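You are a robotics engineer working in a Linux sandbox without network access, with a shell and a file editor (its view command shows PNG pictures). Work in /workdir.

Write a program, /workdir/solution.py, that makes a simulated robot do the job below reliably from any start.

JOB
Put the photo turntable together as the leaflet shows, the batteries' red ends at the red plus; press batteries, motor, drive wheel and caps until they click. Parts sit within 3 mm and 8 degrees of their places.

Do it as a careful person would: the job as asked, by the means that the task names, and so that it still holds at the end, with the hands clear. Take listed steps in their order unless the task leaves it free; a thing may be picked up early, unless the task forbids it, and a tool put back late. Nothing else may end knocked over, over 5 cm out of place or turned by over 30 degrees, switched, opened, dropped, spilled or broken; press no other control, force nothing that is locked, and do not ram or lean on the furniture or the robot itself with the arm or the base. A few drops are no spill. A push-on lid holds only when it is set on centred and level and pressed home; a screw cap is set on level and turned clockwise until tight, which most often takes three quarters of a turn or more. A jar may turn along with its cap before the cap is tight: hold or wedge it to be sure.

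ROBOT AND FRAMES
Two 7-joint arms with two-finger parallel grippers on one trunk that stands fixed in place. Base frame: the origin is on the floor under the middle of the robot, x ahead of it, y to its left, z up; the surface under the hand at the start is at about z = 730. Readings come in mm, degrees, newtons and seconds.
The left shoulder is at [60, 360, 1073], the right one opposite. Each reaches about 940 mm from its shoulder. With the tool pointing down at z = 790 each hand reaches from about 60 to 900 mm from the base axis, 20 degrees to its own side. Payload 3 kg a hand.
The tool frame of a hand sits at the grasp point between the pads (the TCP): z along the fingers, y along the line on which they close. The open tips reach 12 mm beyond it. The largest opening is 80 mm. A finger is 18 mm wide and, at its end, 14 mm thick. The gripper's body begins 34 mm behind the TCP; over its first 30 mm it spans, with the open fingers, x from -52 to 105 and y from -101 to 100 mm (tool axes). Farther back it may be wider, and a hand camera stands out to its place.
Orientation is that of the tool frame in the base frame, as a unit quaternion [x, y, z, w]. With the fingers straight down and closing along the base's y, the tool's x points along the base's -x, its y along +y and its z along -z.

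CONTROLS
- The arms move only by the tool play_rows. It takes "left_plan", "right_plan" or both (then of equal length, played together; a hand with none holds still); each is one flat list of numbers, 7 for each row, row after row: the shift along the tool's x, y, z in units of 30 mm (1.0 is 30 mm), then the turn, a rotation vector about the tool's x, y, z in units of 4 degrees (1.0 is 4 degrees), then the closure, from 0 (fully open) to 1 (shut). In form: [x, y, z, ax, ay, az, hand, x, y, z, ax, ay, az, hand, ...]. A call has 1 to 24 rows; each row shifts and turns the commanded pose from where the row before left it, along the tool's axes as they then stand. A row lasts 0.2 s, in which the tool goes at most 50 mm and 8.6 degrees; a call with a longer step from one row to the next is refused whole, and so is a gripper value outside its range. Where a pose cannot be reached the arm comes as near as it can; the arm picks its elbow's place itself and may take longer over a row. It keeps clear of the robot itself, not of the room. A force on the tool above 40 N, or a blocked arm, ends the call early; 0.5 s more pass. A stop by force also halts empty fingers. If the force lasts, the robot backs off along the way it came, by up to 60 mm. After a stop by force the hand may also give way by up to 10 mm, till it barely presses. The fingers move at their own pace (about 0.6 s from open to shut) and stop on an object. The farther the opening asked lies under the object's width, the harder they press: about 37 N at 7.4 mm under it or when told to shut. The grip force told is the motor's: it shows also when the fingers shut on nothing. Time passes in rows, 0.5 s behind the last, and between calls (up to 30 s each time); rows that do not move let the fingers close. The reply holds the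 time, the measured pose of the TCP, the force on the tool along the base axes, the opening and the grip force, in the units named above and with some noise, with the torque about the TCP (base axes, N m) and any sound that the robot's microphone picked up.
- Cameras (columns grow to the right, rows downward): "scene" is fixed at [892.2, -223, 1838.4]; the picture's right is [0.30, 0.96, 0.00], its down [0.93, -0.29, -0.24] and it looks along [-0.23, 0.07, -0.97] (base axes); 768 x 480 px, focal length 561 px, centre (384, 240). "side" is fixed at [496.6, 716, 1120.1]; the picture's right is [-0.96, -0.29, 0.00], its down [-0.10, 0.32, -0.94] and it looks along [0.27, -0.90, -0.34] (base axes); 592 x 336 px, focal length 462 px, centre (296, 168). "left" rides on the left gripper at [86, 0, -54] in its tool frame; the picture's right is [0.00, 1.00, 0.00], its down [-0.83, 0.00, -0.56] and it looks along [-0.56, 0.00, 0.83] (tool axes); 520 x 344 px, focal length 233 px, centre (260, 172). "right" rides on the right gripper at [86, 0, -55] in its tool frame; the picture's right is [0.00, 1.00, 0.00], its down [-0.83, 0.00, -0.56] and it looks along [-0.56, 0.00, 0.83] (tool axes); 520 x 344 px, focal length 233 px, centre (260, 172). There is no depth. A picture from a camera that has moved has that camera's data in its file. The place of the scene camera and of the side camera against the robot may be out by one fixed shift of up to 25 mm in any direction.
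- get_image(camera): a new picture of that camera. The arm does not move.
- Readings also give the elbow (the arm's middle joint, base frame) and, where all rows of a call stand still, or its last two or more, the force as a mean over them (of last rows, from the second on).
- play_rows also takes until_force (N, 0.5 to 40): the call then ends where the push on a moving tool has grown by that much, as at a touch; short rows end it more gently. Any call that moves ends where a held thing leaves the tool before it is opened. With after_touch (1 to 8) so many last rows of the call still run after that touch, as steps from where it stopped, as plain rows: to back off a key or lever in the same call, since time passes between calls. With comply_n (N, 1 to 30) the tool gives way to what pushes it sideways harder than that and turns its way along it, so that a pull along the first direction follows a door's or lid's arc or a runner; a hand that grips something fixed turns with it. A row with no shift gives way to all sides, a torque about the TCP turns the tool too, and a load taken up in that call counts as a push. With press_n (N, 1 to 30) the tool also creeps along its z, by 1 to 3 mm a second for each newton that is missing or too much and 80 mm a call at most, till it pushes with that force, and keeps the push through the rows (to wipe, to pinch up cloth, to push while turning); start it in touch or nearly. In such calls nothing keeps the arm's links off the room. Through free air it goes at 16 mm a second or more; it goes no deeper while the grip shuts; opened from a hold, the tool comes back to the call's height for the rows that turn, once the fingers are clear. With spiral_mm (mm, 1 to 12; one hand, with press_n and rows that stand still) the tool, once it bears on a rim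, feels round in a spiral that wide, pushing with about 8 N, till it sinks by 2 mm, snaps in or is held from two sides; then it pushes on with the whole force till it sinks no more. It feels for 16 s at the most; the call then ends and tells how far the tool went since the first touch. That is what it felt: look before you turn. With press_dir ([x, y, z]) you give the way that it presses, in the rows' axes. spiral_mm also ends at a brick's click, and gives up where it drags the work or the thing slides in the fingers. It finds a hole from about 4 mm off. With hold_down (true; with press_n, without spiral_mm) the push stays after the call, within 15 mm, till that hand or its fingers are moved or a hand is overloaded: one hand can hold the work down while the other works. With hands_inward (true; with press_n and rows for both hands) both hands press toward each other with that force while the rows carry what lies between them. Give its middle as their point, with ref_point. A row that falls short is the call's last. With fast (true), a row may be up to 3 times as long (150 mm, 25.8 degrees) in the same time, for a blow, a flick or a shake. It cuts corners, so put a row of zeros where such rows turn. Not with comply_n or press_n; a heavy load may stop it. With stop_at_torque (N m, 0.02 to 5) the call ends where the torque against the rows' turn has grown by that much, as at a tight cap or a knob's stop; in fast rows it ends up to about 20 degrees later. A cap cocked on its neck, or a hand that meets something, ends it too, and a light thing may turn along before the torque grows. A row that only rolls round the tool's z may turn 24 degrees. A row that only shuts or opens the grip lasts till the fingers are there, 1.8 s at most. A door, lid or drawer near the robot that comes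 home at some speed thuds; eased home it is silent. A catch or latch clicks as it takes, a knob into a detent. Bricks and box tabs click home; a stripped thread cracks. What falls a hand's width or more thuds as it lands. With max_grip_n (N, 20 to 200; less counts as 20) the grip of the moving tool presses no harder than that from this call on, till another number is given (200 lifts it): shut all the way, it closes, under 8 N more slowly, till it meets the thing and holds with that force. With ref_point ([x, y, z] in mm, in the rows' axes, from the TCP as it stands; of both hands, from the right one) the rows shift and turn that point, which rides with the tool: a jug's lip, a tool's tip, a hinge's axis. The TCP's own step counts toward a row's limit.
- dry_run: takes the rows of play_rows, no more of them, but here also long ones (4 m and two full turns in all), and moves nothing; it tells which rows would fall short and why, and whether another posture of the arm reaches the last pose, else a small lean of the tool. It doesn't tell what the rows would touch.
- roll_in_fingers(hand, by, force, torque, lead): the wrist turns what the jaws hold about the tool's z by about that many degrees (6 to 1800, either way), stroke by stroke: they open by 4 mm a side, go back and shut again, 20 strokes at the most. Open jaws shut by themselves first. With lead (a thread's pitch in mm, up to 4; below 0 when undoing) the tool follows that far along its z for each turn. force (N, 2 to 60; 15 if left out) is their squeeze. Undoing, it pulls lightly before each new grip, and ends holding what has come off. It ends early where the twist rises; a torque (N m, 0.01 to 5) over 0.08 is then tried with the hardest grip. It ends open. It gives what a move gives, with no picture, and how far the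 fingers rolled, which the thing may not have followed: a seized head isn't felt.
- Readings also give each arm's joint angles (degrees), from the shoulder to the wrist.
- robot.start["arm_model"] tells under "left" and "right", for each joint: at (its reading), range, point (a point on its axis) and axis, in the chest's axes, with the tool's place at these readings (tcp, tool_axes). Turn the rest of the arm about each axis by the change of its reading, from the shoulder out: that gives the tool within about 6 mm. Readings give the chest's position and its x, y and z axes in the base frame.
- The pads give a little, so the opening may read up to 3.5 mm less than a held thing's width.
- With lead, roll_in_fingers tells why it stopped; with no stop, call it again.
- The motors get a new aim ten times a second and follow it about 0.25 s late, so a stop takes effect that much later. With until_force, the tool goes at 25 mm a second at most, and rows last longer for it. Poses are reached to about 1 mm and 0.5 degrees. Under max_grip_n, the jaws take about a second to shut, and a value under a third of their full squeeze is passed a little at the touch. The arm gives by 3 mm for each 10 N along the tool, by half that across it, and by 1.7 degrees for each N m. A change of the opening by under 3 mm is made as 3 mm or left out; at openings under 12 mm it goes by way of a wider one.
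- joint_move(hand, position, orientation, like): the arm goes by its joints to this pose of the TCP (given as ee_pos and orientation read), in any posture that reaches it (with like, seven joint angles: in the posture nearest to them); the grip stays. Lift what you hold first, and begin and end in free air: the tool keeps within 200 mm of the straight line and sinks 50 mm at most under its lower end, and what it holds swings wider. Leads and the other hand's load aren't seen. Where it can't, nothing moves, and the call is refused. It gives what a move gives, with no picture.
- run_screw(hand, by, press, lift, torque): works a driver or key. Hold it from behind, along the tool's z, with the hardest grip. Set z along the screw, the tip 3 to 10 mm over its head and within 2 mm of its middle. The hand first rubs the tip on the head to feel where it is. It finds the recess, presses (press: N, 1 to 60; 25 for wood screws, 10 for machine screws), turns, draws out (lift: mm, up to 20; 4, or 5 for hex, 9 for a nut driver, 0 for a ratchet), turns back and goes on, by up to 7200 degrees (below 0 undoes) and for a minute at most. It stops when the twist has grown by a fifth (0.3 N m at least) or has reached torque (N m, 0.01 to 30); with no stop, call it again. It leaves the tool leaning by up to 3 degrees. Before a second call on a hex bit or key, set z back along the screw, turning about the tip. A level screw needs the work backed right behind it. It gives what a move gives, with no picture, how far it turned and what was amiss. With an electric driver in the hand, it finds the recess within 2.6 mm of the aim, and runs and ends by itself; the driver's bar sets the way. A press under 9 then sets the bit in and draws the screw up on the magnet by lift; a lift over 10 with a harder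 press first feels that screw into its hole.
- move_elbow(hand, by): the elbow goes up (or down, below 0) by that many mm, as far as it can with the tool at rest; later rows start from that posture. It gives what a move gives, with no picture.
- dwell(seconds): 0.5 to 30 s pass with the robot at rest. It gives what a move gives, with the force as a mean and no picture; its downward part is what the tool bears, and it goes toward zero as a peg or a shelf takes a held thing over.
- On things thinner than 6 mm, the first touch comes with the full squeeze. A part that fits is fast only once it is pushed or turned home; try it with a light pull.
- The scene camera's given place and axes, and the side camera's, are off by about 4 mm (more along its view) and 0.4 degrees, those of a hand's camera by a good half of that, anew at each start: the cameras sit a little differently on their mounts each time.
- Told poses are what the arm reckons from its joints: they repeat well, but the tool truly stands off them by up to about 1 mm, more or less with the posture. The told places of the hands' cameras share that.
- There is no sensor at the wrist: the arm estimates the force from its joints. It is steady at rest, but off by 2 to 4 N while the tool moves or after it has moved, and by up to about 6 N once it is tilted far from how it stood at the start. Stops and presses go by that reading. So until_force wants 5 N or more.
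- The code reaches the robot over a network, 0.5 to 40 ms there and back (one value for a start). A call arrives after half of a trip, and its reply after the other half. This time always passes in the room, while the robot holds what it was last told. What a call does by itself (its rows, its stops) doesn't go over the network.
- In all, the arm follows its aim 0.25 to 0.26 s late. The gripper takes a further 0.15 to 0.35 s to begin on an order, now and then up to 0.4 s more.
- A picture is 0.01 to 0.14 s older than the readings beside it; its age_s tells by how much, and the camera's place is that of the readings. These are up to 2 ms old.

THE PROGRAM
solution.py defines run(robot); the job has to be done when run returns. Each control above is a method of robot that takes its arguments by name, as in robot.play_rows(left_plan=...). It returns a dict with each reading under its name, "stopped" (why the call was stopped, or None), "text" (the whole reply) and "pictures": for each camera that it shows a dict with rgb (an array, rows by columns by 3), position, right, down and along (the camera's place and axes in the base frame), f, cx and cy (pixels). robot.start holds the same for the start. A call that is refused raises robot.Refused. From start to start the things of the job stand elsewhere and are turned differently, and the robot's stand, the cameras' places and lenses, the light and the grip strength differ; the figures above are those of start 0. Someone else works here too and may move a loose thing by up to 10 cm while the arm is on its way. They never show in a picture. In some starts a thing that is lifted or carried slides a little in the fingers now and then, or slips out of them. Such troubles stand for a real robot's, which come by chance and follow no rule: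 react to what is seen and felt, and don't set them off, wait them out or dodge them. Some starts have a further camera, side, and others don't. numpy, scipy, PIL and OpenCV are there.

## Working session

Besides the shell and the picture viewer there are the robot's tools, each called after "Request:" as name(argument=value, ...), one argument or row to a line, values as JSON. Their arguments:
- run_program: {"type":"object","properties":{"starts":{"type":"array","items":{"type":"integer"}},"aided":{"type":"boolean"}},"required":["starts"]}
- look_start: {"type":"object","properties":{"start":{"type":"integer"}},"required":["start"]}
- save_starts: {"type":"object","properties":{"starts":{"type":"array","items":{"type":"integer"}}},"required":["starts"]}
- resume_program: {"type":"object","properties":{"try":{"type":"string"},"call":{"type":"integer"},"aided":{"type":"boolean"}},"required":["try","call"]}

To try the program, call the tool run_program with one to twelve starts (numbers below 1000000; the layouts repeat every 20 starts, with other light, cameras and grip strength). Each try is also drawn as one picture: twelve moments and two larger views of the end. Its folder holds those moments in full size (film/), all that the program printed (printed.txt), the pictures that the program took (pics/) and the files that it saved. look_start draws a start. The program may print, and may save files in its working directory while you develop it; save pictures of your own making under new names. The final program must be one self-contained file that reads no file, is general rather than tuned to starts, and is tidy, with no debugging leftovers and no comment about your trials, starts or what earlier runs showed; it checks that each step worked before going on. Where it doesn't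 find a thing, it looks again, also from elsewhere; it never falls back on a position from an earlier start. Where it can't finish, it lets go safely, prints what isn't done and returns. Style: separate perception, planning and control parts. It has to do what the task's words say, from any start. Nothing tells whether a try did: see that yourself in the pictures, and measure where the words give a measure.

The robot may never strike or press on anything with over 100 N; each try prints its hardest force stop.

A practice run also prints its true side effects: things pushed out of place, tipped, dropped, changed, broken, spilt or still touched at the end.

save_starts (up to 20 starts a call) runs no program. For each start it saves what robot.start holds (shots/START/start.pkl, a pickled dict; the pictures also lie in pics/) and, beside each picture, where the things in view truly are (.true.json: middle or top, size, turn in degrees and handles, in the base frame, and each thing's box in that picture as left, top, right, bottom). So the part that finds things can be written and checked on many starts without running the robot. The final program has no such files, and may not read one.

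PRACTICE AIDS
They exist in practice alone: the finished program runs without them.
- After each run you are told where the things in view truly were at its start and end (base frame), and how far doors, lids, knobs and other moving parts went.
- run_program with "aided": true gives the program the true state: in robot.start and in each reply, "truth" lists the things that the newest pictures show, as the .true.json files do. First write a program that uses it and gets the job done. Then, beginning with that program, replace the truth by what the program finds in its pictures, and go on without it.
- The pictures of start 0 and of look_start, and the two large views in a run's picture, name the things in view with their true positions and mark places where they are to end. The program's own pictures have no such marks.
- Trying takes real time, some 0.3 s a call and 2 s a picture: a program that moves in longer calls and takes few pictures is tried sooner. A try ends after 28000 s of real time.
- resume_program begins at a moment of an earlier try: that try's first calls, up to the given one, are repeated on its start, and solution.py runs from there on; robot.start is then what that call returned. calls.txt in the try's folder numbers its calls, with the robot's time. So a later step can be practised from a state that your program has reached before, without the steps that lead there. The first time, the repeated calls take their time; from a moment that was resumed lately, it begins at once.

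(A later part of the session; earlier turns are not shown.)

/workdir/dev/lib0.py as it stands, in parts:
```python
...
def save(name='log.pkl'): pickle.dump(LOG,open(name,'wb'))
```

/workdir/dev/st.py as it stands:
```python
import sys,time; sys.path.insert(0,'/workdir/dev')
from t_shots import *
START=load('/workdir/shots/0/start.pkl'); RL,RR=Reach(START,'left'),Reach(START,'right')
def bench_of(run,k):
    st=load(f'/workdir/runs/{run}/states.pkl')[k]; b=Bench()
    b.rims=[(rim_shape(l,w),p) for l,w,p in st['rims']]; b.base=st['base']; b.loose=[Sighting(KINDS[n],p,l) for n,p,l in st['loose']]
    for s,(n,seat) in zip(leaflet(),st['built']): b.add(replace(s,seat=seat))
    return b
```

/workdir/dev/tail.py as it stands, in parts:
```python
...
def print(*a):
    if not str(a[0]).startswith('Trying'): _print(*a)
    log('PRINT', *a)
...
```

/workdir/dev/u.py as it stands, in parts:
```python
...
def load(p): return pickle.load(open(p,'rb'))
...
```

View /workdir/pics/m.png

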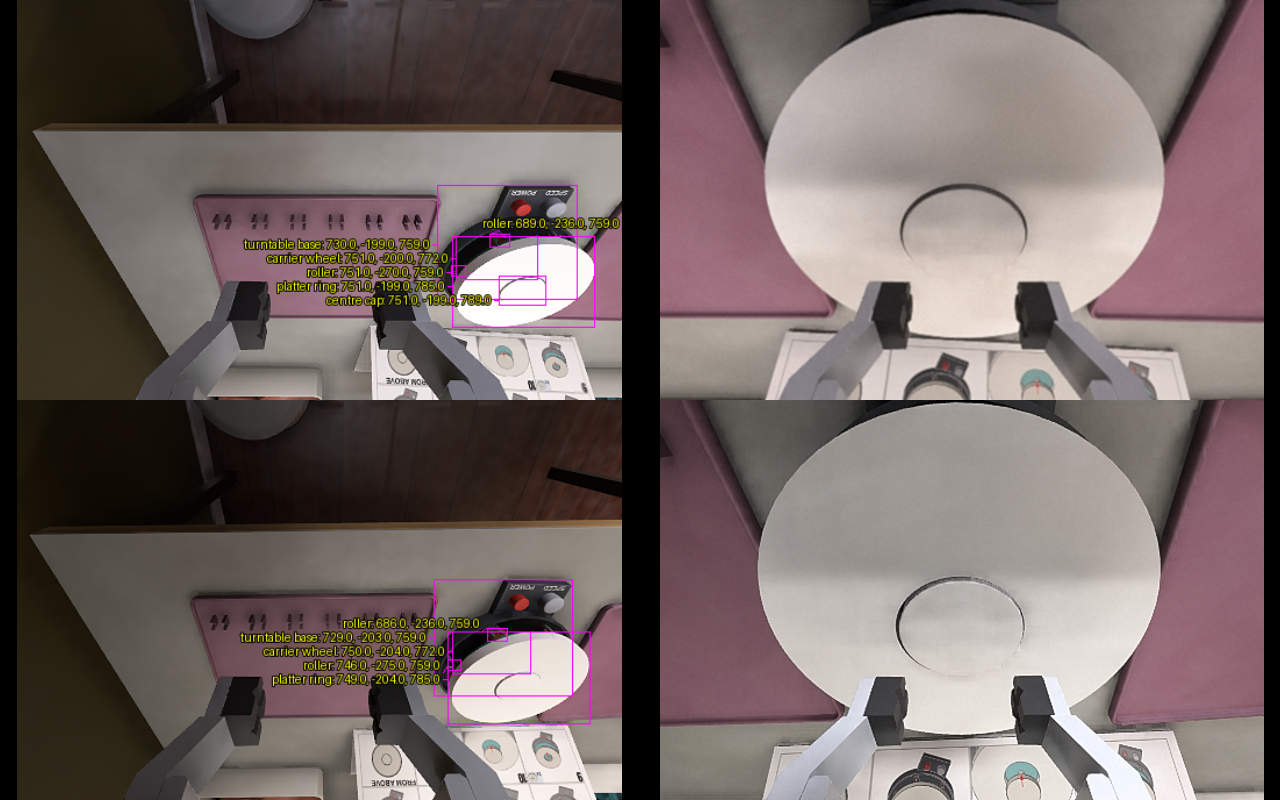

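Request:
run_program(
  starts=[512,513,514,515,516,517,518,519,7233,41058,90355,612346],
)

```text
start 512: the program ran to its end; ended at 606 s after 468 calls; force stops 0; side effects: none; picture: runs/036_start512/film.png
truly, at the start (base frame, mm): turntable base middle [779.0, -250.0, 759.0], turned -90.0 degrees; roller middle [653.0, -406.0, 747.0], turned -90.0 degrees; roller middle [654.0, -458.0, 747.0], turned -90.0 degrees; roller middle [654.0, -510.0, 747.0], turned -90.0 degrees; roller middle [654.0, -562.0, 747.0], turned -90.0 degrees; roller middle [655.0, -614.0, 747.0], turned -90.0 degrees; roller middle [655.0, -666.0, 747.0], turned -90.0 degrees; circuit board middle [688.0, -5.0, 742.0], turned -91.0 degrees; brass bush middle [725.0, -410.0, 746.0], turned -90.0 degrees; thrust bearing middle [725.0, -475.0, 744.0], turned -90.0 degrees; carrier wheel middle [816.0, -614.0, 745.0], turned -112.0 degrees; platter ring middle [823.0, 102.0, 749.0], turned -91.0 degrees; battery middle [689.0, 150.0, 742.0], turned -91.0 degrees; battery middle [688.0, 70.0, 742.0], turned -91.0 degrees; motor middle [790.0, -410.0, 748.0], turned -90.0 degrees; drive wheel middle [790.0, -475.0, 739.0], turned -90.0 degrees
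truly, at the end (base frame, mm): turntable base middle [743.0, -247.0, 759.0], turned -90.0 degrees; roller middle [826.0, -282.0, 759.0], turned 150.0 degrees; roller middle [702.0, -284.0, 759.0], turned -150.0 degrees; roller middle [764.0, -176.0, 759.0], turned -90.0 degrees; circuit board middle [764.0, -209.0, 752.0], turned -89.0 degrees; brass bush middle [764.0, -247.0, 753.0], turned -44.0 degrees; thrust bearing middle [764.0, -247.0, 767.0], turned 0.0 degrees; carrier wheel middle [764.0, -247.0, 772.0], turned -90.0 degrees; platter ring middle [764.0, -248.0, 785.0], turned -106.0 degrees; battery middle [732.0, -247.0, 753.0], turned -90.0 degrees; battery middle [796.0, -247.0, 753.0], turned -90.0 degrees; motor middle [764.0, -283.0, 755.0], turned -83.0 degrees; drive wheel middle [764.0, -283.0, 765.0], turned 1.0 degrees; centre cap middle [764.0, -247.0, 788.0], turned -103.0 degrees; speed knob middle [652.0, -227.0, 749.0], turned -90.0 degrees; power cap middle [652.0, -269.0, 749.0], turned -91.0 degrees
The turntable is put together.

start 513: the program ran to its end; ended at 707 s after 513 calls; force stops 0; side effects: none; picture: runs/036_start513/film.png
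truly, at the start (base frame, mm): turntable base middle [785.0, -200.0, 759.0], turned -90.0 degrees; roller middle [637.0, -371.0, 747.0], turned -86.0 degrees; roller middle [641.0, -423.0, 747.0], turned -86.0 degrees; roller middle [644.0, -475.0, 747.0], turned -86.0 degrees; roller middle [648.0, -526.0, 747.0], turned -86.0 degrees; roller middle [652.0, -578.0, 747.0], turned -86.0 degrees; roller middle [655.0, -630.0, 747.0], turned -86.0 degrees; circuit board middle [698.0, 51.0, 742.0], turned -91.0 degrees; brass bush middle [709.0, -371.0, 746.0], turned -86.0 degrees; thrust bearing middle [713.0, -436.0, 744.0], turned -86.0 degrees; carrier wheel middle [824.0, -571.0, 745.0], turned -90.0 degrees; platter ring middle [833.0, 159.0, 749.0], turned -91.0 degrees; battery middle [699.0, 206.0, 742.0], turned -91.0 degrees; battery middle [698.0, 126.0, 742.0], turned -91.0 degrees; motor middle [773.0, -366.0, 748.0], turned -86.0 degrees; drive wheel middle [775.0, -455.0, 739.0], turned -105.0 degrees
truly, at the end (base frame, mm): turntable base middle [728.0, -199.0, 759.0], turned -89.0 degrees; roller middle [749.0, -270.0, 759.0], turned -89.0 degrees; roller middle [687.0, -164.0, 759.0], turned 150.0 degrees; roller middle [688.0, -235.0, 759.0], turned -150.0 degrees; roller middle [748.0, -127.0, 759.0], turned -89.0 degrees; circuit board middle [749.0, -161.0, 752.0], turned -90.0 degrees; thrust bearing middle [748.0, -199.0, 767.0], turned 4.0 degrees; carrier wheel middle [749.0, -199.0, 772.0], turned -90.0 degrees; platter ring middle [748.0, -199.0, 785.0], turned 165.0 degrees; battery middle [717.0, -199.0, 753.0], turned -90.0 degrees; battery middle [781.0, -199.0, 753.0], turned -89.0 degrees; motor middle [749.0, -235.0,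 755.0], turned -84.0 degrees; drive wheel middle [749.0, -235.0, 765.0], turned -21.0 degrees; centre cap middle [749.0, -199.0, 789.0], turned -77.0 degrees; speed knob middle [637.0, -180.0, 749.0], turned -91.0 degrees; power cap middle [637.0, -222.0, 749.0], turned -90.0 degrees
Trying again, as the centre cap is not where it was
The turntable is put together.

start 514: the program ran to its end; ended at 649 s after 491 calls; force stops 0; side effects: none; picture: runs/036_start514/film.png
truly, at the start (base frame, mm): turntable base middle [785.0, -200.0, 759.0], turned -90.0 degrees; roller middle [659.0, -358.0, 747.0], turned -88.0 degrees; roller middle [661.0, -410.0, 747.0], turned -88.0 degrees; roller middle [663.0, -461.0, 747.0], turned -88.0 degrees; roller middle [665.0, -513.0, 747.0], turned -88.0 degrees; roller middle [667.0, -565.0, 747.0], turned -88.0 degrees; roller middle [669.0, -617.0, 747.0], turned -88.0 degrees; circuit board middle [687.0, 43.0, 742.0], turned -92.0 degrees; brass bush middle [731.0, -360.0, 746.0], turned -88.0 degrees; thrust bearing middle [733.0, -425.0, 744.0], turned -88.0 degrees; carrier wheel middle [834.0, -582.0, 745.0], turned 19.0 degrees; platter ring middle [824.0, 148.0, 749.0], turned -92.0 degrees; battery middle [691.0, 198.0, 742.0], turned -92.0 degrees; battery middle [688.0, 118.0, 742.0], turned -92.0 degrees; motor middle [796.0, -357.0, 748.0], turned -88.0 degrees; drive wheel middle [798.0, -422.0, 739.0], turned -88.0 degrees
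truly, at the end (base frame, mm): turntable base middle [732.0, -199.0, 759.0], turned -89.0 degrees; roller middle [691.0, -164.0, 759.0], turned 151.0 degrees; roller middle [754.0, -269.0, 759.0], turned -89.0 degrees; roller middle [813.0, -162.0, 759.0], turned -149.0 degrees; roller middle [815.0, -232.0, 759.0], turned 151.0 degrees; roller middle [692.0, -235.0, 759.0], turned -149.0 degrees; roller middle [751.0, -128.0, 759.0], turned -89.0 degrees; circuit board middle [753.0, -160.0, 752.0], turned -89.0 degrees; brass bush middle [753.0, -198.0, 753.0], turned -43.0 degrees; thrust bearing middle [754.0, -198.0, 767.0], turned 3.0 degrees; carrier wheel middle [753.0, -198.0, 772.0], turned 31.0 degrees; platter ring middle [754.0, -198.0, 785.0], turned -92.0 degrees; battery middle [721.0, -199.0, 753.0], turned -89.0 degrees; battery middle [785.0, -198.0, 753.0], turned -89.0 degrees; motor middle [754.0, -234.0, 755.0], turned -86.0 degrees; drive wheel middle [754.0, -234.0, 765.0], turned 3.0 degrees
The turntable is put together.

start 515: the program ran to its end; ended at 646 s after 489 calls; force stops 0; side effects: none; picture: runs/036_start515/film.png
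truly, at the start (base frame, mm): turntable base middle [785.0, -200.0, 759.0], turned -90.0 degrees; roller middle [669.0, -348.0, 747.0], turned -94.0 degrees; roller middle [665.0, -400.0, 747.0], turned -94.0 degrees; roller middle [661.0, -452.0, 747.0], turned -94.0 degrees; roller middle [658.0, -504.0, 747.0], turned -94.0 degrees; roller middle [654.0, -556.0, 747.0], turned -94.0 degrees; roller middle [651.0, -608.0, 747.0], turned -94.0 degrees; circuit board middle [683.0, 46.0, 742.0], turned -94.0 degrees; brass bush middle [739.0, -358.0, 746.0], turned -94.0 degrees; thrust bearing middle [735.0, -423.0, 744.0], turned -94.0 degrees; carrier wheel middle [815.0, -582.0, 745.0], turned 22.0 degrees; platter ring middle [843.0, 135.0, 749.0], turned 89.0 degrees; battery middle [692.0, 201.0, 742.0], turned -94.0 degrees; battery middle [686.0, 121.0, 742.0], turned -94.0 degrees; motor middle [804.0, -363.0, 748.0], turned -94.0 degrees; drive wheel middle [800.0, -428.0, 739.0], turned -94.0 degrees
truly, at the end (base frame, mm): turntable base middle [731.0, -200.0, 759.0], turned -90.0 degrees; roller middle [812.0, -166.0, 759.0], turned -151.0 degrees; roller middle [752.0, -130.0, 759.0], turned -91.0 degrees; roller middle [751.0, -271.0, 759.0], turned -91.0 degrees; roller middle [812.0, -236.0, 759.0], turned 150.0 degrees; roller middle [689.0, -236.0, 759.0], turned -151.0 degrees; roller middle [690.0, -164.0, 759.0], turned 149.0 degrees; circuit board middle [752.0, -162.0, 752.0], turned -91.0 degrees; brass bush middle [752.0, -200.0, 753.0], turned -50.0 degrees; thrust bearing middle [752.0, -200.0, 767.0], turned -5.0 degrees; carrier wheel middle [752.0, -201.0, 772.0], turned 30.0 degrees; platter ring middle [751.0, -201.0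, 785.0], turned 180.0 degrees; battery middle [720.0, -200.0, 753.0], turned -91.0 degrees; battery middle [784.0, -201.0, 753.0], turned -91.0 degrees; motor middle [751.0, -236.0, 755.0], turned -95.0 degrees; drive wheel middle [751.0, -236.0, 765.0], turned -5.0 degrees
The turntable is put together.

start 516: the program ran to its end; ended at 697 s after 505 calls; force stops 0; side effects: none; picture: runs/036_start516/film.png
truly, at the start (base frame, mm): turntable base middle [782.0, -197.0, 759.0], turned -90.0 degrees; roller middle [652.0, -360.0, 747.0], turned -86.0 degrees; roller middle [656.0, -411.0, 747.0], turned -86.0 degrees; roller middle [659.0, -463.0, 747.0], turned -86.0 degrees; roller middle [663.0, -515.0, 747.0], turned -86.0 degrees; roller middle [667.0, -567.0, 747.0], turned -86.0 degrees; roller middle [671.0, -619.0, 747.0], turned -86.0 degrees; circuit board middle [670.0, 40.0, 742.0], turned -90.0 degrees; brass bush middle [724.0, -359.0, 746.0], turned -86.0 degrees; thrust bearing middle [728.0, -424.0, 744.0], turned -86.0 degrees; carrier wheel middle [838.0, -582.0, 745.0], turned -45.0 degrees; platter ring middle [842.0, 156.0, 749.0], turned -42.0 degrees; battery middle [668.0, 195.0, 742.0], turned -90.0 degrees; battery middle [668.0, 115.0, 742.0], turned -90.0 degrees; motor middle [788.0, -355.0, 748.0], turned -86.0 degrees; drive wheel middle [793.0, -420.0, 739.0], turned -86.0 degrees
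truly, at the end (base frame, mm): turntable base middle [730.0, -197.0, 759.0], turned -91.0 degrees; roller middle [689.0, -161.0, 759.0], turned 150.0 degrees; roller middle [812.0, -233.0, 759.0], turned 149.0 degrees; roller middle [812.0, -163.0, 759.0], turned -151.0 degrees; roller middle [751.0, -127.0, 759.0], turned -91.0 degrees; roller middle [688.0, -232.0, 759.0], turned -151.0 degrees; roller middle [750.0, -269.0, 759.0], turned -91.0 degrees; circuit board middle [750.0, -159.0, 752.0], turned -91.0 degrees; brass bush middle [751.0, -197.0, 753.0], turned -42.0 degrees; thrust bearing middle [751.0, -197.0, 767.0], turned 3.0 degrees; carrier wheel middle [750.0, -197.0, 772.0], turned 30.0 degrees; platter ring middle [750.0, -197.0, 785.0], turned -58.0 degrees; battery middle [719.0, -197.0, 753.0], turned -91.0 degrees; battery middle [783.0, -197.0, 753.0], turned -90.0 degrees; motor middle [750.0, -233.0, 755.0], turned -88.0 degrees; drive wheel middle [750.0, -233.0, 765.0], turned 3.0 degrees
Trying again, as the motor is not where it was
The turntable is put together.

start 517: the program ran to its end; ended at 649 s after 489 calls; force stops 0; side effects: none; picture: runs/036_start517/film.png
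truly, at the start (base frame, mm): turntable base middle [790.0, -255.0, 759.0], turned -87.0 degrees; roller middle [669.0, -405.0, 747.0], turned -90.0 degrees; roller middle [669.0, -457.0, 747.0], turned -90.0 degrees; roller middle [669.0, -509.0, 747.0], turned -90.0 degrees; roller middle [669.0, -561.0, 747.0], turned -90.0 degrees; roller middle [669.0, -613.0, 747.0], turned -90.0 degrees; roller middle [669.0, -665.0, 747.0], turned -90.0 degrees; circuit board middle [681.0, 3.0, 742.0], turned -93.0 degrees; brass bush middle [740.0, -410.0, 746.0], turned -90.0 degrees; thrust bearing middle [740.0, -475.0, 744.0], turned -90.0 degrees; carrier wheel middle [805.0, -603.0, 745.0], turned -90.0 degrees; platter ring middle [820.0, 105.0, 749.0], turned -93.0 degrees; battery middle [688.0, 157.0, 742.0], turned -93.0 degrees; battery middle [684.0, 78.0, 742.0], turned -93.0 degrees; motor middle [805.0, -410.0, 748.0], turned -90.0 degrees; drive wheel middle [854.0, -475.0, 739.0], turned 127.0 degrees
truly, at the end (base frame, mm): turntable base middle [744.0, -256.0, 759.0], turned -87.0 degrees; roller middle [760.0, -184.0, 759.0], turned -87.0 degrees; roller middle [828.0, -287.0, 759.0], turned 153.0 degrees; roller middle [701.0, -223.0, 759.0], turned 153.0 degrees; roller middle [705.0, -294.0, 759.0], turned -146.0 degrees; circuit board middle [763.0, -216.0, 752.0], turned -87.0 degrees; brass bush middle [764.0, -255.0, 753.0], turned -132.0 degrees; thrust bearing middle [765.0, -255.0, 767.0], turned 3.0 degrees; carrier wheel middle [765.0, -255.0, 772.0], turned -87.0 degrees; platter ring middle [764.0, -254.0, 785.0], turned -89.0 degrees; battery middle [733.0, -256.0, 753.0], turned -87.0 degrees; battery middle [797.0, -253.0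, 753.0], turned -87.0 degrees; motor middle [767.0, -290.0, 755.0], turned -87.0 degrees; drive wheel middle [767.0, -290.0, 765.0], turned 175.0 degrees; centre cap middle [765.0, -255.0, 789.0], turned -89.0 degrees; speed knob middle [652.0, -241.0, 749.0], turned -91.0 degrees
The turntable is put together.

start 518: the program ran to its end; ended at 769 s after 550 calls; force stops 0; side effects: none; picture: runs/036_start518/film.png
truly, at the start (base frame, mm): turntable base middle [785.0, -200.0, 759.0], turned -90.0 degrees; roller middle [669.0, -355.0, 747.0], turned -90.0 degrees; roller middle [669.0, -407.0, 747.0], turned -90.0 degrees; roller middle [669.0, -459.0, 747.0], turned -90.0 degrees; roller middle [669.0, -511.0, 747.0], turned -90.0 degrees; roller middle [669.0, -563.0, 747.0], turned -90.0 degrees; roller middle [669.0, -615.0, 747.0], turned -90.0 degrees; circuit board middle [670.0, 40.0, 742.0], turned -90.0 degrees; brass bush middle [740.0, -360.0, 746.0], turned -90.0 degrees; thrust bearing middle [740.0, -425.0, 744.0], turned -90.0 degrees; carrier wheel middle [805.0, -553.0, 745.0], turned -90.0 degrees; platter ring middle [793.0, 117.0, 748.0], turned 86.0 degrees; battery middle [668.0, 195.0, 742.0], turned -90.0 degrees; battery middle [668.0, 115.0, 742.0], turned -90.0 degrees; motor middle [805.0, -360.0, 748.0], turned -90.0 degrees; drive wheel middle [805.0, -425.0, 739.0], turned -90.0 degrees
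truly, at the end (base frame, mm): turntable base middle [731.0, -201.0, 759.0], turned -92.0 degrees; roller middle [754.0, -131.0, 759.0], turned -92.0 degrees; roller middle [750.0, -273.0, 759.0], turned -92.0 degrees; roller middle [689.0, -236.0, 759.0], turned -151.0 degrees; roller middle [692.0, -165.0, 759.0], turned 149.0 degrees; circuit board middle [753.0, -164.0, 752.0], turned -92.0 degrees; brass bush middle [752.0, -202.0, 753.0], turned -46.0 degrees; thrust bearing middle [752.0, -202.0, 767.0], turned -2.0 degrees; carrier wheel middle [752.0, -202.0, 772.0], turned -92.0 degrees; platter ring middle [752.0, -202.0, 785.0], turned 85.0 degrees; battery middle [720.0, -201.0, 753.0], turned -92.0 degrees; battery middle [784.0, -203.0, 753.0], turned -92.0 degrees; motor middle [751.0, -238.0, 755.0], turned -91.0 degrees; drive wheel middle [751.0, -238.0, 765.0], turned -2.0 degrees; centre cap middle [752.0, -202.0, 789.0], turned -106.0 degrees; speed knob middle [641.0, -179.0, 749.0], turned -92.0 degrees
Trying again, as the battery is not where it was
The turntable is put together.

start 519: the program ran to its end; ended at 668 s after 492 calls; force stops 0; side effects: none; picture: runs/036_start519/film.png
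truly, at the start (base frame, mm): turntable base middle [790.0, -205.0, 759.0], turned -91.0 degrees; roller middle [669.0, -355.0, 747.0], turned -90.0 degrees; roller middle [669.0, -407.0, 747.0], turned -90.0 degrees; roller middle [669.0, -459.0, 747.0], turned -90.0 degrees; roller middle [669.0, -511.0, 747.0], turned -90.0 degrees; roller middle [669.0, -563.0, 747.0], turned -90.0 degrees; roller middle [669.0, -615.0, 747.0], turned -90.0 degrees; circuit board middle [670.0, 40.0, 742.0], turned -90.0 degrees; brass bush middle [740.0, -360.0, 746.0], turned -90.0 degrees; thrust bearing middle [740.0, -425.0, 744.0], turned -90.0 degrees; carrier wheel middle [805.0, -553.0, 745.0], turned -90.0 degrees; platter ring middle [834.0, 157.0, 749.0], turned 163.0 degrees; battery middle [668.0, 195.0, 742.0], turned -90.0 degrees; battery middle [668.0, 115.0, 742.0], turned -90.0 degrees; motor middle [805.0, -360.0, 748.0], turned -90.0 degrees; drive wheel middle [805.0, -425.0, 739.0], turned -90.0 degrees
truly, at the end (base frame, mm): turntable base middle [730.0, -203.0, 759.0], turned -92.0 degrees; roller middle [810.0, -242.0, 759.0], turned 147.0 degrees; roller middle [747.0, -275.0, 759.0], turned -92.0 degrees; roller middle [813.0, -171.0, 759.0], turned -152.0 degrees; roller middle [754.0, -133.0, 759.0], turned -92.0 degrees; roller middle [687.0, -237.0, 759.0], turned -153.0 degrees; roller middle [689.0, -166.0, 759.0], turned 148.0 degrees; circuit board middle [752.0, -166.0, 752.0], turned -92.0 degrees; brass bush middle [751.0, -204.0, 753.0], turned -48.0 degrees; thrust bearing middle [750.0, -204.0, 767.0], turned -2.0 degrees; carrier wheel middle [751.0, -204.0, 772.0], turned -92.0 degrees; platter ring middle [751.0, -204.0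, 785.0], turned 146.0 degrees; battery middle [719.0, -203.0, 753.0], turned -93.0 degrees; battery middle [782.0, -205.0, 754.0], turned -93.0 degrees; motor middle [749.0, -240.0, 755.0], turned -92.0 degrees; drive wheel middle [749.0, -240.0, 765.0], turned -3.0 degrees
The turntable is put together.

start 7233: the program ran to its end; ended at 699 s after 505 calls; force stops 0; side effects: none; picture: runs/036_start7233/film.png
truly, at the start (base frame, mm): turntable base middle [785.0, -200.0, 759.0], turned -90.0 degrees; roller middle [637.0, -371.0, 747.0], turned -86.0 degrees; roller middle [641.0, -423.0, 747.0], turned -86.0 degrees; roller middle [644.0, -475.0, 747.0], turned -86.0 degrees; roller middle [648.0, -526.0, 747.0], turned -86.0 degrees; roller middle [652.0, -578.0, 747.0], turned -86.0 degrees; roller middle [655.0, -630.0, 747.0], turned -86.0 degrees; circuit board middle [698.0, 51.0, 742.0], turned -91.0 degrees; brass bush middle [709.0, -371.0, 746.0], turned -86.0 degrees; thrust bearing middle [713.0, -436.0, 744.0], turned -86.0 degrees; carrier wheel middle [824.0, -571.0, 745.0], turned -90.0 degrees; platter ring middle [833.0, 159.0, 749.0], turned -91.0 degrees; battery middle [699.0, 206.0, 742.0], turned -91.0 degrees; battery middle [698.0, 126.0, 742.0], turned -91.0 degrees; motor middle [773.0, -366.0, 748.0], turned -86.0 degrees; drive wheel middle [775.0, -455.0, 739.0], turned -105.0 degrees
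truly, at the end (base frame, mm): turntable base middle [732.0, -202.0, 759.0], turned -92.0 degrees; roller middle [750.0, -274.0, 759.0], turned -93.0 degrees; roller middle [813.0, -241.0, 759.0], turned 148.0 degrees; roller middle [816.0, -170.0, 759.0], turned -152.0 degrees; roller middle [690.0, -236.0, 759.0], turned -153.0 degrees; roller middle [693.0, -165.0, 759.0], turned 147.0 degrees; roller middle [756.0, -132.0, 759.0], turned -93.0 degrees; circuit board middle [755.0, -165.0, 752.0], turned -93.0 degrees; brass bush middle [754.0, -203.0, 753.0], turned -43.0 degrees; thrust bearing middle [754.0, -203.0, 767.0], turned 2.0 degrees; carrier wheel middle [754.0, -203.0, 772.0], turned -93.0 degrees; platter ring middle [753.0, -203.0, 785.0], turned -108.0 degrees; battery middle [721.0, -201.0, 753.0], turned -92.0 degrees; battery middle [785.0, -204.0, 753.0], turned -93.0 degrees; motor middle [752.0, -239.0, 755.0], turned -82.0 degrees; drive wheel middle [752.0, -239.0, 765.0], turned -19.0 degrees
Trying again, as the motor is not where it was
The turntable is put together.

start 41058: the program ran to its end; ended at 687 s after 509 calls; force stops 0; side effects: none; picture: runs/036_start41058/film.png
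truly, at the start (base frame, mm): turntable base middle [785.0, -200.0, 759.0], turned -90.0 degrees; roller middle [669.0, -355.0, 747.0], turned -90.0 degrees; roller middle [669.0, -407.0, 747.0], turned -90.0 degrees; roller middle [669.0, -459.0, 747.0], turned -90.0 degrees; roller middle [669.0, -511.0, 747.0], turned -90.0 degrees; roller middle [669.0, -563.0, 747.0], turned -90.0 degrees; roller middle [669.0, -615.0, 747.0], turned -90.0 degrees; circuit board middle [670.0, 40.0, 742.0], turned -90.0 degrees; brass bush middle [740.0, -360.0, 746.0], turned -90.0 degrees; thrust bearing middle [740.0, -425.0, 744.0], turned -90.0 degrees; carrier wheel middle [805.0, -553.0, 745.0], turned -90.0 degrees; platter ring middle [793.0, 117.0, 748.0], turned 86.0 degrees; battery middle [668.0, 195.0, 742.0], turned -90.0 degrees; battery middle [668.0, 115.0, 742.0], turned -90.0 degrees; motor middle [805.0, -360.0, 748.0], turned -90.0 degrees; drive wheel middle [805.0, -425.0, 739.0], turned -90.0 degrees
truly, at the end (base frame, mm): turntable base middle [727.0, -197.0, 759.0], turned -89.0 degrees; roller middle [808.0, -161.0, 759.0], turned -149.0 degrees; roller middle [750.0, -268.0, 759.0], turned -89.0 degrees; roller middle [746.0, -126.0, 759.0], turned -89.0 degrees; roller middle [810.0, -231.0, 759.0], turned 152.0 degrees; roller middle [687.0, -235.0, 759.0], turned -149.0 degrees; roller middle [685.0, -163.0, 759.0], turned 152.0 degrees; circuit board middle [747.0, -159.0, 752.0], turned -88.0 degrees; brass bush middle [748.0, -197.0, 753.0], turned -43.0 degrees; thrust bearing middle [748.0, -196.0, 767.0], turned 1.0 degrees; carrier wheel middle [748.0, -197.0, 772.0], turned -89.0 degrees; platter ring middle [748.0, -196.0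, 785.0], turned 87.0 degrees; battery middle [716.0, -198.0, 753.0], turned -89.0 degrees; battery middle [780.0, -196.0, 753.0], turned -89.0 degrees; motor middle [749.0, -233.0, 755.0], turned -89.0 degrees; drive wheel middle [749.0, -233.0, 765.0], turned 1.0 degrees
Trying again, as the battery has slid in the fingers
The turntable is put together.

start 90355: the program ran to its end; ended at 764 s after 560 calls; force stops 0; side effects: none; picture: runs/036_start90355/film.png
truly, at the start (base frame, mm): turntable base middle [785.0, -200.0, 759.0], turned -90.0 degrees; roller middle [669.0, -348.0, 747.0], turned -94.0 degrees; roller middle [665.0, -400.0, 747.0], turned -94.0 degrees; roller middle [661.0, -452.0, 747.0], turned -94.0 degrees; roller middle [658.0, -504.0, 747.0], turned -94.0 degrees; roller middle [654.0, -556.0, 747.0], turned -94.0 degrees; roller middle [651.0, -608.0, 747.0], turned -94.0 degrees; circuit board middle [683.0, 46.0, 742.0], turned -94.0 degrees; brass bush middle [739.0, -358.0, 746.0], turned -94.0 degrees; thrust bearing middle [735.0, -423.0, 744.0], turned -94.0 degrees; carrier wheel middle [815.0, -582.0, 745.0], turned 22.0 degrees; platter ring middle [843.0, 135.0, 749.0], turned 89.0 degrees; battery middle [692.0, 201.0, 742.0], turned -94.0 degrees; battery middle [686.0, 121.0, 742.0], turned -94.0 degrees; motor middle [804.0, -363.0, 748.0], turned -94.0 degrees; drive wheel middle [800.0, -428.0, 739.0], turned -94.0 degrees
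truly, at the end (base frame, mm): turntable base middle [731.0, -198.0, 759.0], turned -90.0 degrees; roller middle [752.0, -270.0, 759.0], turned -90.0 degrees; roller middle [752.0, -128.0, 759.0], turned -90.0 degrees; roller middle [813.0, -234.0, 759.0], turned 150.0 degrees; roller middle [813.0, -163.0, 759.0], turned -150.0 degrees; roller middle [690.0, -234.0, 759.0], turned -150.0 degrees; roller middle [690.0, -163.0, 759.0], turned 150.0 degrees; circuit board middle [752.0, -160.0, 752.0], turned -90.0 degrees; brass bush middle [752.0, -198.0, 753.0], turned -48.0 degrees; thrust bearing middle [752.0, -198.0, 767.0], turned -3.0 degrees; carrier wheel middle [753.0, -198.0, 772.0], turned 30.0 degrees; platter ring middle [752.0, -198.0, 785.0], turned 45.0 degrees; battery middle [720.0, -198.0, 753.0], turned -89.0 degrees; battery middle [784.0, -198.0, 753.0], turned -90.0 degrees; motor middle [752.0, -234.0, 755.0], turned -95.0 degrees; drive wheel middle [752.0, -234.0, 765.0], turned -3.0 degrees
Trying again, as the battery slipped out of the fingers
Trying again, as the battery has slid in the fingers
Trying again, as the battery slipped out of the fingers
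Trying again, as the carrier wheel has slid in the fingers
Trying again, as the platter ring has slid in the fingers
The turntable is put together.

start 612346: the program ran to its end; ended at 698 s after 504 calls; force stops 0; side effects: none; picture: runs/036_start612346/film.png
truly, at the start (base frame, mm): turntable base middle [785.0, -200.0, 759.0], turned -90.0 degrees; roller middle [669.0, -355.0, 747.0], turned -90.0 degrees; roller middle [669.0, -407.0, 747.0], turned -90.0 degrees; roller middle [669.0, -459.0, 747.0], turned -90.0 degrees; roller middle [669.0, -511.0, 747.0], turned -90.0 degrees; roller middle [669.0, -563.0, 747.0], turned -90.0 degrees; roller middle [669.0, -615.0, 747.0], turned -90.0 degrees; circuit board middle [688.0, 48.0, 742.0], turned -93.0 degrees; brass bush middle [740.0, -360.0, 746.0], turned -90.0 degrees; thrust bearing middle [740.0, -425.0, 744.0], turned -90.0 degrees; carrier wheel middle [805.0, -553.0, 745.0], turned -90.0 degrees; platter ring middle [826.0, 152.0, 749.0], turned -93.0 degrees; battery middle [694.0, 203.0, 742.0], turned -93.0 degrees; battery middle [690.0, 123.0, 742.0], turned -93.0 degrees; motor middle [805.0, -360.0, 748.0], turned -90.0 degrees; drive wheel middle [805.0, -425.0, 739.0], turned -90.0 degrees
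truly, at the end (base frame, mm): turntable base middle [730.0, -200.0, 759.0], turned -90.0 degrees; roller middle [751.0, -271.0, 759.0], turned -89.0 degrees; roller middle [812.0, -164.0, 759.0], turned -149.0 degrees; roller middle [688.0, -164.0, 759.0], turned 150.0 degrees; roller middle [690.0, -236.0, 759.0], turned -149.0 degrees; circuit board middle [751.0, -161.0, 752.0], turned -90.0 degrees; thrust bearing middle [751.0, -199.0, 767.0], turned 1.0 degrees; carrier wheel middle [751.0, -200.0, 772.0], turned -90.0 degrees; platter ring middle [751.0, -199.0, 785.0], turned -123.0 degrees; battery middle [783.0, -199.0, 753.0], turned -90.0 degrees; motor middle [751.0, -235.0, 755.0], turned -82.0 degrees; drive wheel middle [751.0, -235.0, 765.0], turned 0.0 degrees; centre cap middle [751.0, -200.0, 788.0], turned -77.0 degrees; speed knob middle [639.0, -180.0, 749.0], turned -92.0 degrees; power cap middle [639.0, -222.0, 749.0], turned -92.0 degrees; roller tray middle [765.0, -485.0, 741.0], turned -90.0 degrees
Trying again, as the motor is not where it was
The turntable is put together.
```

```bash
cd /workdir && cmp solution.py dev/final_v6.py && cmp solution.py runs/036_start512/solution.py && echo same && python3 - <<'E'
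from PIL import Image, ImageDraw
import glob
S=[512,513,514,515,516,517,518,519,7233,41058,90355,612346]
M=Image.new('RGB',(4*400,3*400))
for i,s in enumerate(S):
    film=Image.open(f'runs/036_start{s}/film.png')
    im=film.crop((880,700,1280,1000)).resize((400,300))
    f=sorted(glob.glob(f'runs/036_start{s}/film/*'))[-1]
    a=Image.open(f).crop((120,40,560,370)).resize((400,300),Image.LANCZOS)
    ImageDraw.Draw(a).text((4,4),str(s),fill='yellow')
    M.paste(a,(i%4*400,i//4*400))
    M.paste(film.crop((1040,760,1280,930)).resize((141,100)),(i%4*400,i//4*400+300))
    M.paste(Image.open(sorted(glob.glob(f'runs/036_start{s}/pics/*.png'))[-1]).resize((151,100)),(i%4*400+150,i//4*400+300))
M.save('pics/m.png')
E
```

```text
same
```

View /workdir/pics/m.png

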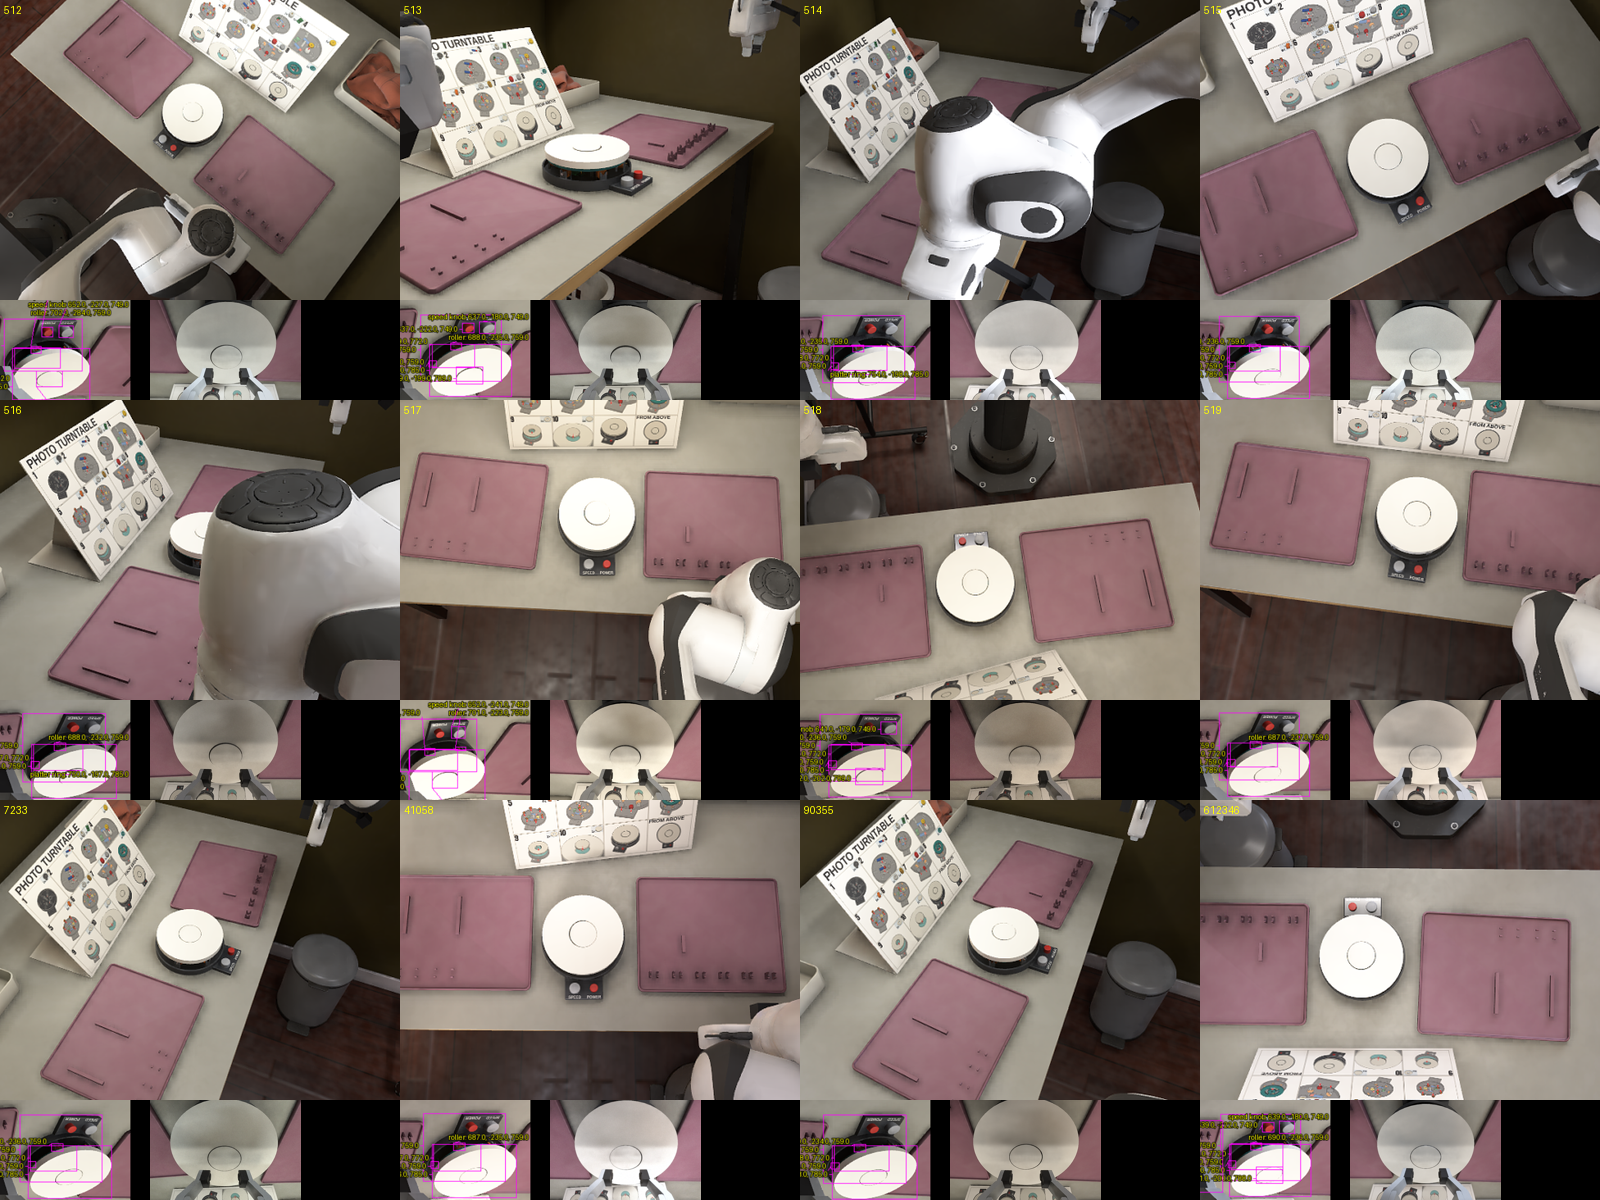

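```bash
cd /workdir && cat dev/off.py | head -40; python3 - <<'E'
import glob,json,os
for d in ('035_start506','036_start7233'):
    print(d)
    for f in sorted(glob.glob(f'runs/{d}/pics/*.json'))[:48]:
        j=json.load(open(f)); print(os.path.basename(f),[round(v) for v in j['position']],end=' | ')
    print()
E
```

```text
exec(open('/workdir/dev/st.py').read())
import json
from PIL import Image
def pic(run,name):
    d=json.load(open(f'/workdir/runs/{run}/pics/{name}.json')); d['rgb']=np.array(Image.open(f'/workdir/runs/{run}/pics/{name}.png').convert('RGB')); return d
def views_of(run,names,white=None):
    p0=pic(run,'000_right'); st=load('/workdir/shots/0/start.pkl')
    out=[]
    for n in names:
        p=pic(run,n); side=n.split('_')[1]
        mount=inverse(pose_of(st,side))@camera_pose(st['pictures'][side])
        out.append(View(p,Camera(mount,white if white is not None else table_colour(p)),camera_pose(p)@inverse(mount),80))
    return out
035_start506
000_left.json [531, 108, 1061] | 000_right.json [207, -710, 1054] | 000_scene.json [966, -715, 1728] | 000_side.json [300, -413, 1853] | 003_left.json [584, 151, 1029] | 007_right.json [585, -220, 1029] | 009_right.json [585, -221, 1029] | 012_right.json [668, -202, 924] | 015_right.json [649, -202, 838] | 023_right.json [613, -201, 924] | 025_right.json [662, -204, 884] | 028_right.json [748, -118, 884] | 030_right.json [650, -204, 880] | 033_right.json [748, -289, 884] | 035_right.json [802, -203, 915] | 038_right.json [834, -204, 884] | 044_left.json [640, -42, 885] | 046_left.json [715, -17, 885] | 049_left.json [584, 150, 1030] | 052_right.json [584, -480, 1029] | 055_right.json [584, -220, 1029] | 058_right.json [687, 34, 878] | 061_right.json [686, 33, 822] | 071_right.json [796, -293, 827] | 081_right.json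 [796, -294, 827] | 085_left.json [534, 30, 1035] | 088_left.json [700, 290, 884] | 091_left.json [697, 288, 827] | 101_left.json [542, -101, 819] | 109_right.json [542, -102, 882] | 112_right.json [542, -103, 820] | 121_right.json [703, -116, 831] | 131_right.json [705, -117, 832] | 133_right.json [719, -362, 884] | 137_right.json [808, -448, 826] | 142_right.json [682, -363, 955] | 144_right.json [808, -487, 955] | 147_right.json [714, -362, 892] | 149_right.json [805, -452, 892] | 151_right.json [734, -413, 884] | 155_right.json [793, -447, 826] | 162_right.json [749, -327, 828] | 173_right.json [749, -327, 830] | 176_right.json [684, -38, 884] | 179_right.json [685, -37, 829] | 186_right.json [750, -251, 834] | 195_right.json [751, -250, 844] | 197_right.json [719, -428, 882] | 
036_start7233
000_left.json [430, 133, 1078] | 000_right.json [430, -311, 1041] | 000_scene.json [505, 433, 1613] | 000_side.json [474, -113, 1848] | 003_left.json [585, 150, 1030] | 007_right.json [584, -220, 1029] | 009_right.json [584, -220, 1029] | 012_right.json [666, -204, 924] | 015_right.json [646, -203, 838] | 023_right.json [611, -202, 924] | 025_right.json [659, -206, 884] | 028_right.json [746, -120, 884] | 030_right.json [647, -206, 879] | 033_right.json [746, -292, 884] | 035_right.json [800, -206, 915] | 038_right.json [831, -206, 883] | 044_left.json [638, -42, 885] | 046_left.json [714, -19, 885] | 049_left.json [585, 150, 1030] | 052_right.json [585, -481, 1028] | 055_right.json [585, -221, 1028] | 058_right.json [696, 32, 871] | 061_right.json [696, 32, 814] | 071_right.json [789, -298, 820] | 082_right.json [791, -298, 822] | 086_left.json [535, 30, 1036] | 088_left.json [701, 291, 885] | 092_left.json [700, 291, 827] | 100_left.json [523, 184, 820] | 108_right.json [520,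 181, 882] | 112_right.json [520, 181, 819] | 121_right.json [704, -116, 830] | 131_right.json [703, -116, 832] | 133_right.json [687, -368, 884] | 137_right.json [776, -454, 825] | 142_right.json [650, -367, 956] | 144_right.json [775, -492, 956] | 147_right.json [683, -367, 892] | 149_right.json [772, -456, 892] | 151_right.json [703, -422, 884] | 155_right.json [765, -452, 827] | 162_right.json [743, -328, 828] | 173_right.json [744, -328, 828] | 176_right.json [696, -35, 884] | 179_right.json [698, -35, 830] | 186_right.json [748, -251, 833] | 195_right.json [748, -251, 844] | 197_right.json [690, -455, 884] | 
```

```bash
cd /workdir && python3 - <<'E'
from PIL import Image, ImageDraw
import glob,os
M=Image.new('RGB',(4*390,6*258))
for r,d in enumerate(('035_start506','035_start508','035_start510','036_start516','036_start7233','036_start612346')):
    fs=[f for f in sorted(glob.glob(f'runs/{d}/pics/*_right.png'))]
    import json
    # the first wide search view after the batteries
    k=next(i for i,f in enumerate(fs) if int(os.path.basename(f)[:3])>100 and abs(json.load(open(f[:-3]+'json'))['position'][2]-956)<4)
    for c,f in enumerate((fs[k-2],fs[k-1],fs[k+4],fs[k+5])):
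        im=Image.open(f).resize((390,258)); ImageDraw.Draw(im).text((4,4),d+' '+os.path.basename(f),fill='yellow')
        M.paste(im,(c*390,r*258))
M.save('pics/m.png')
E
```

```text
(no output)
```

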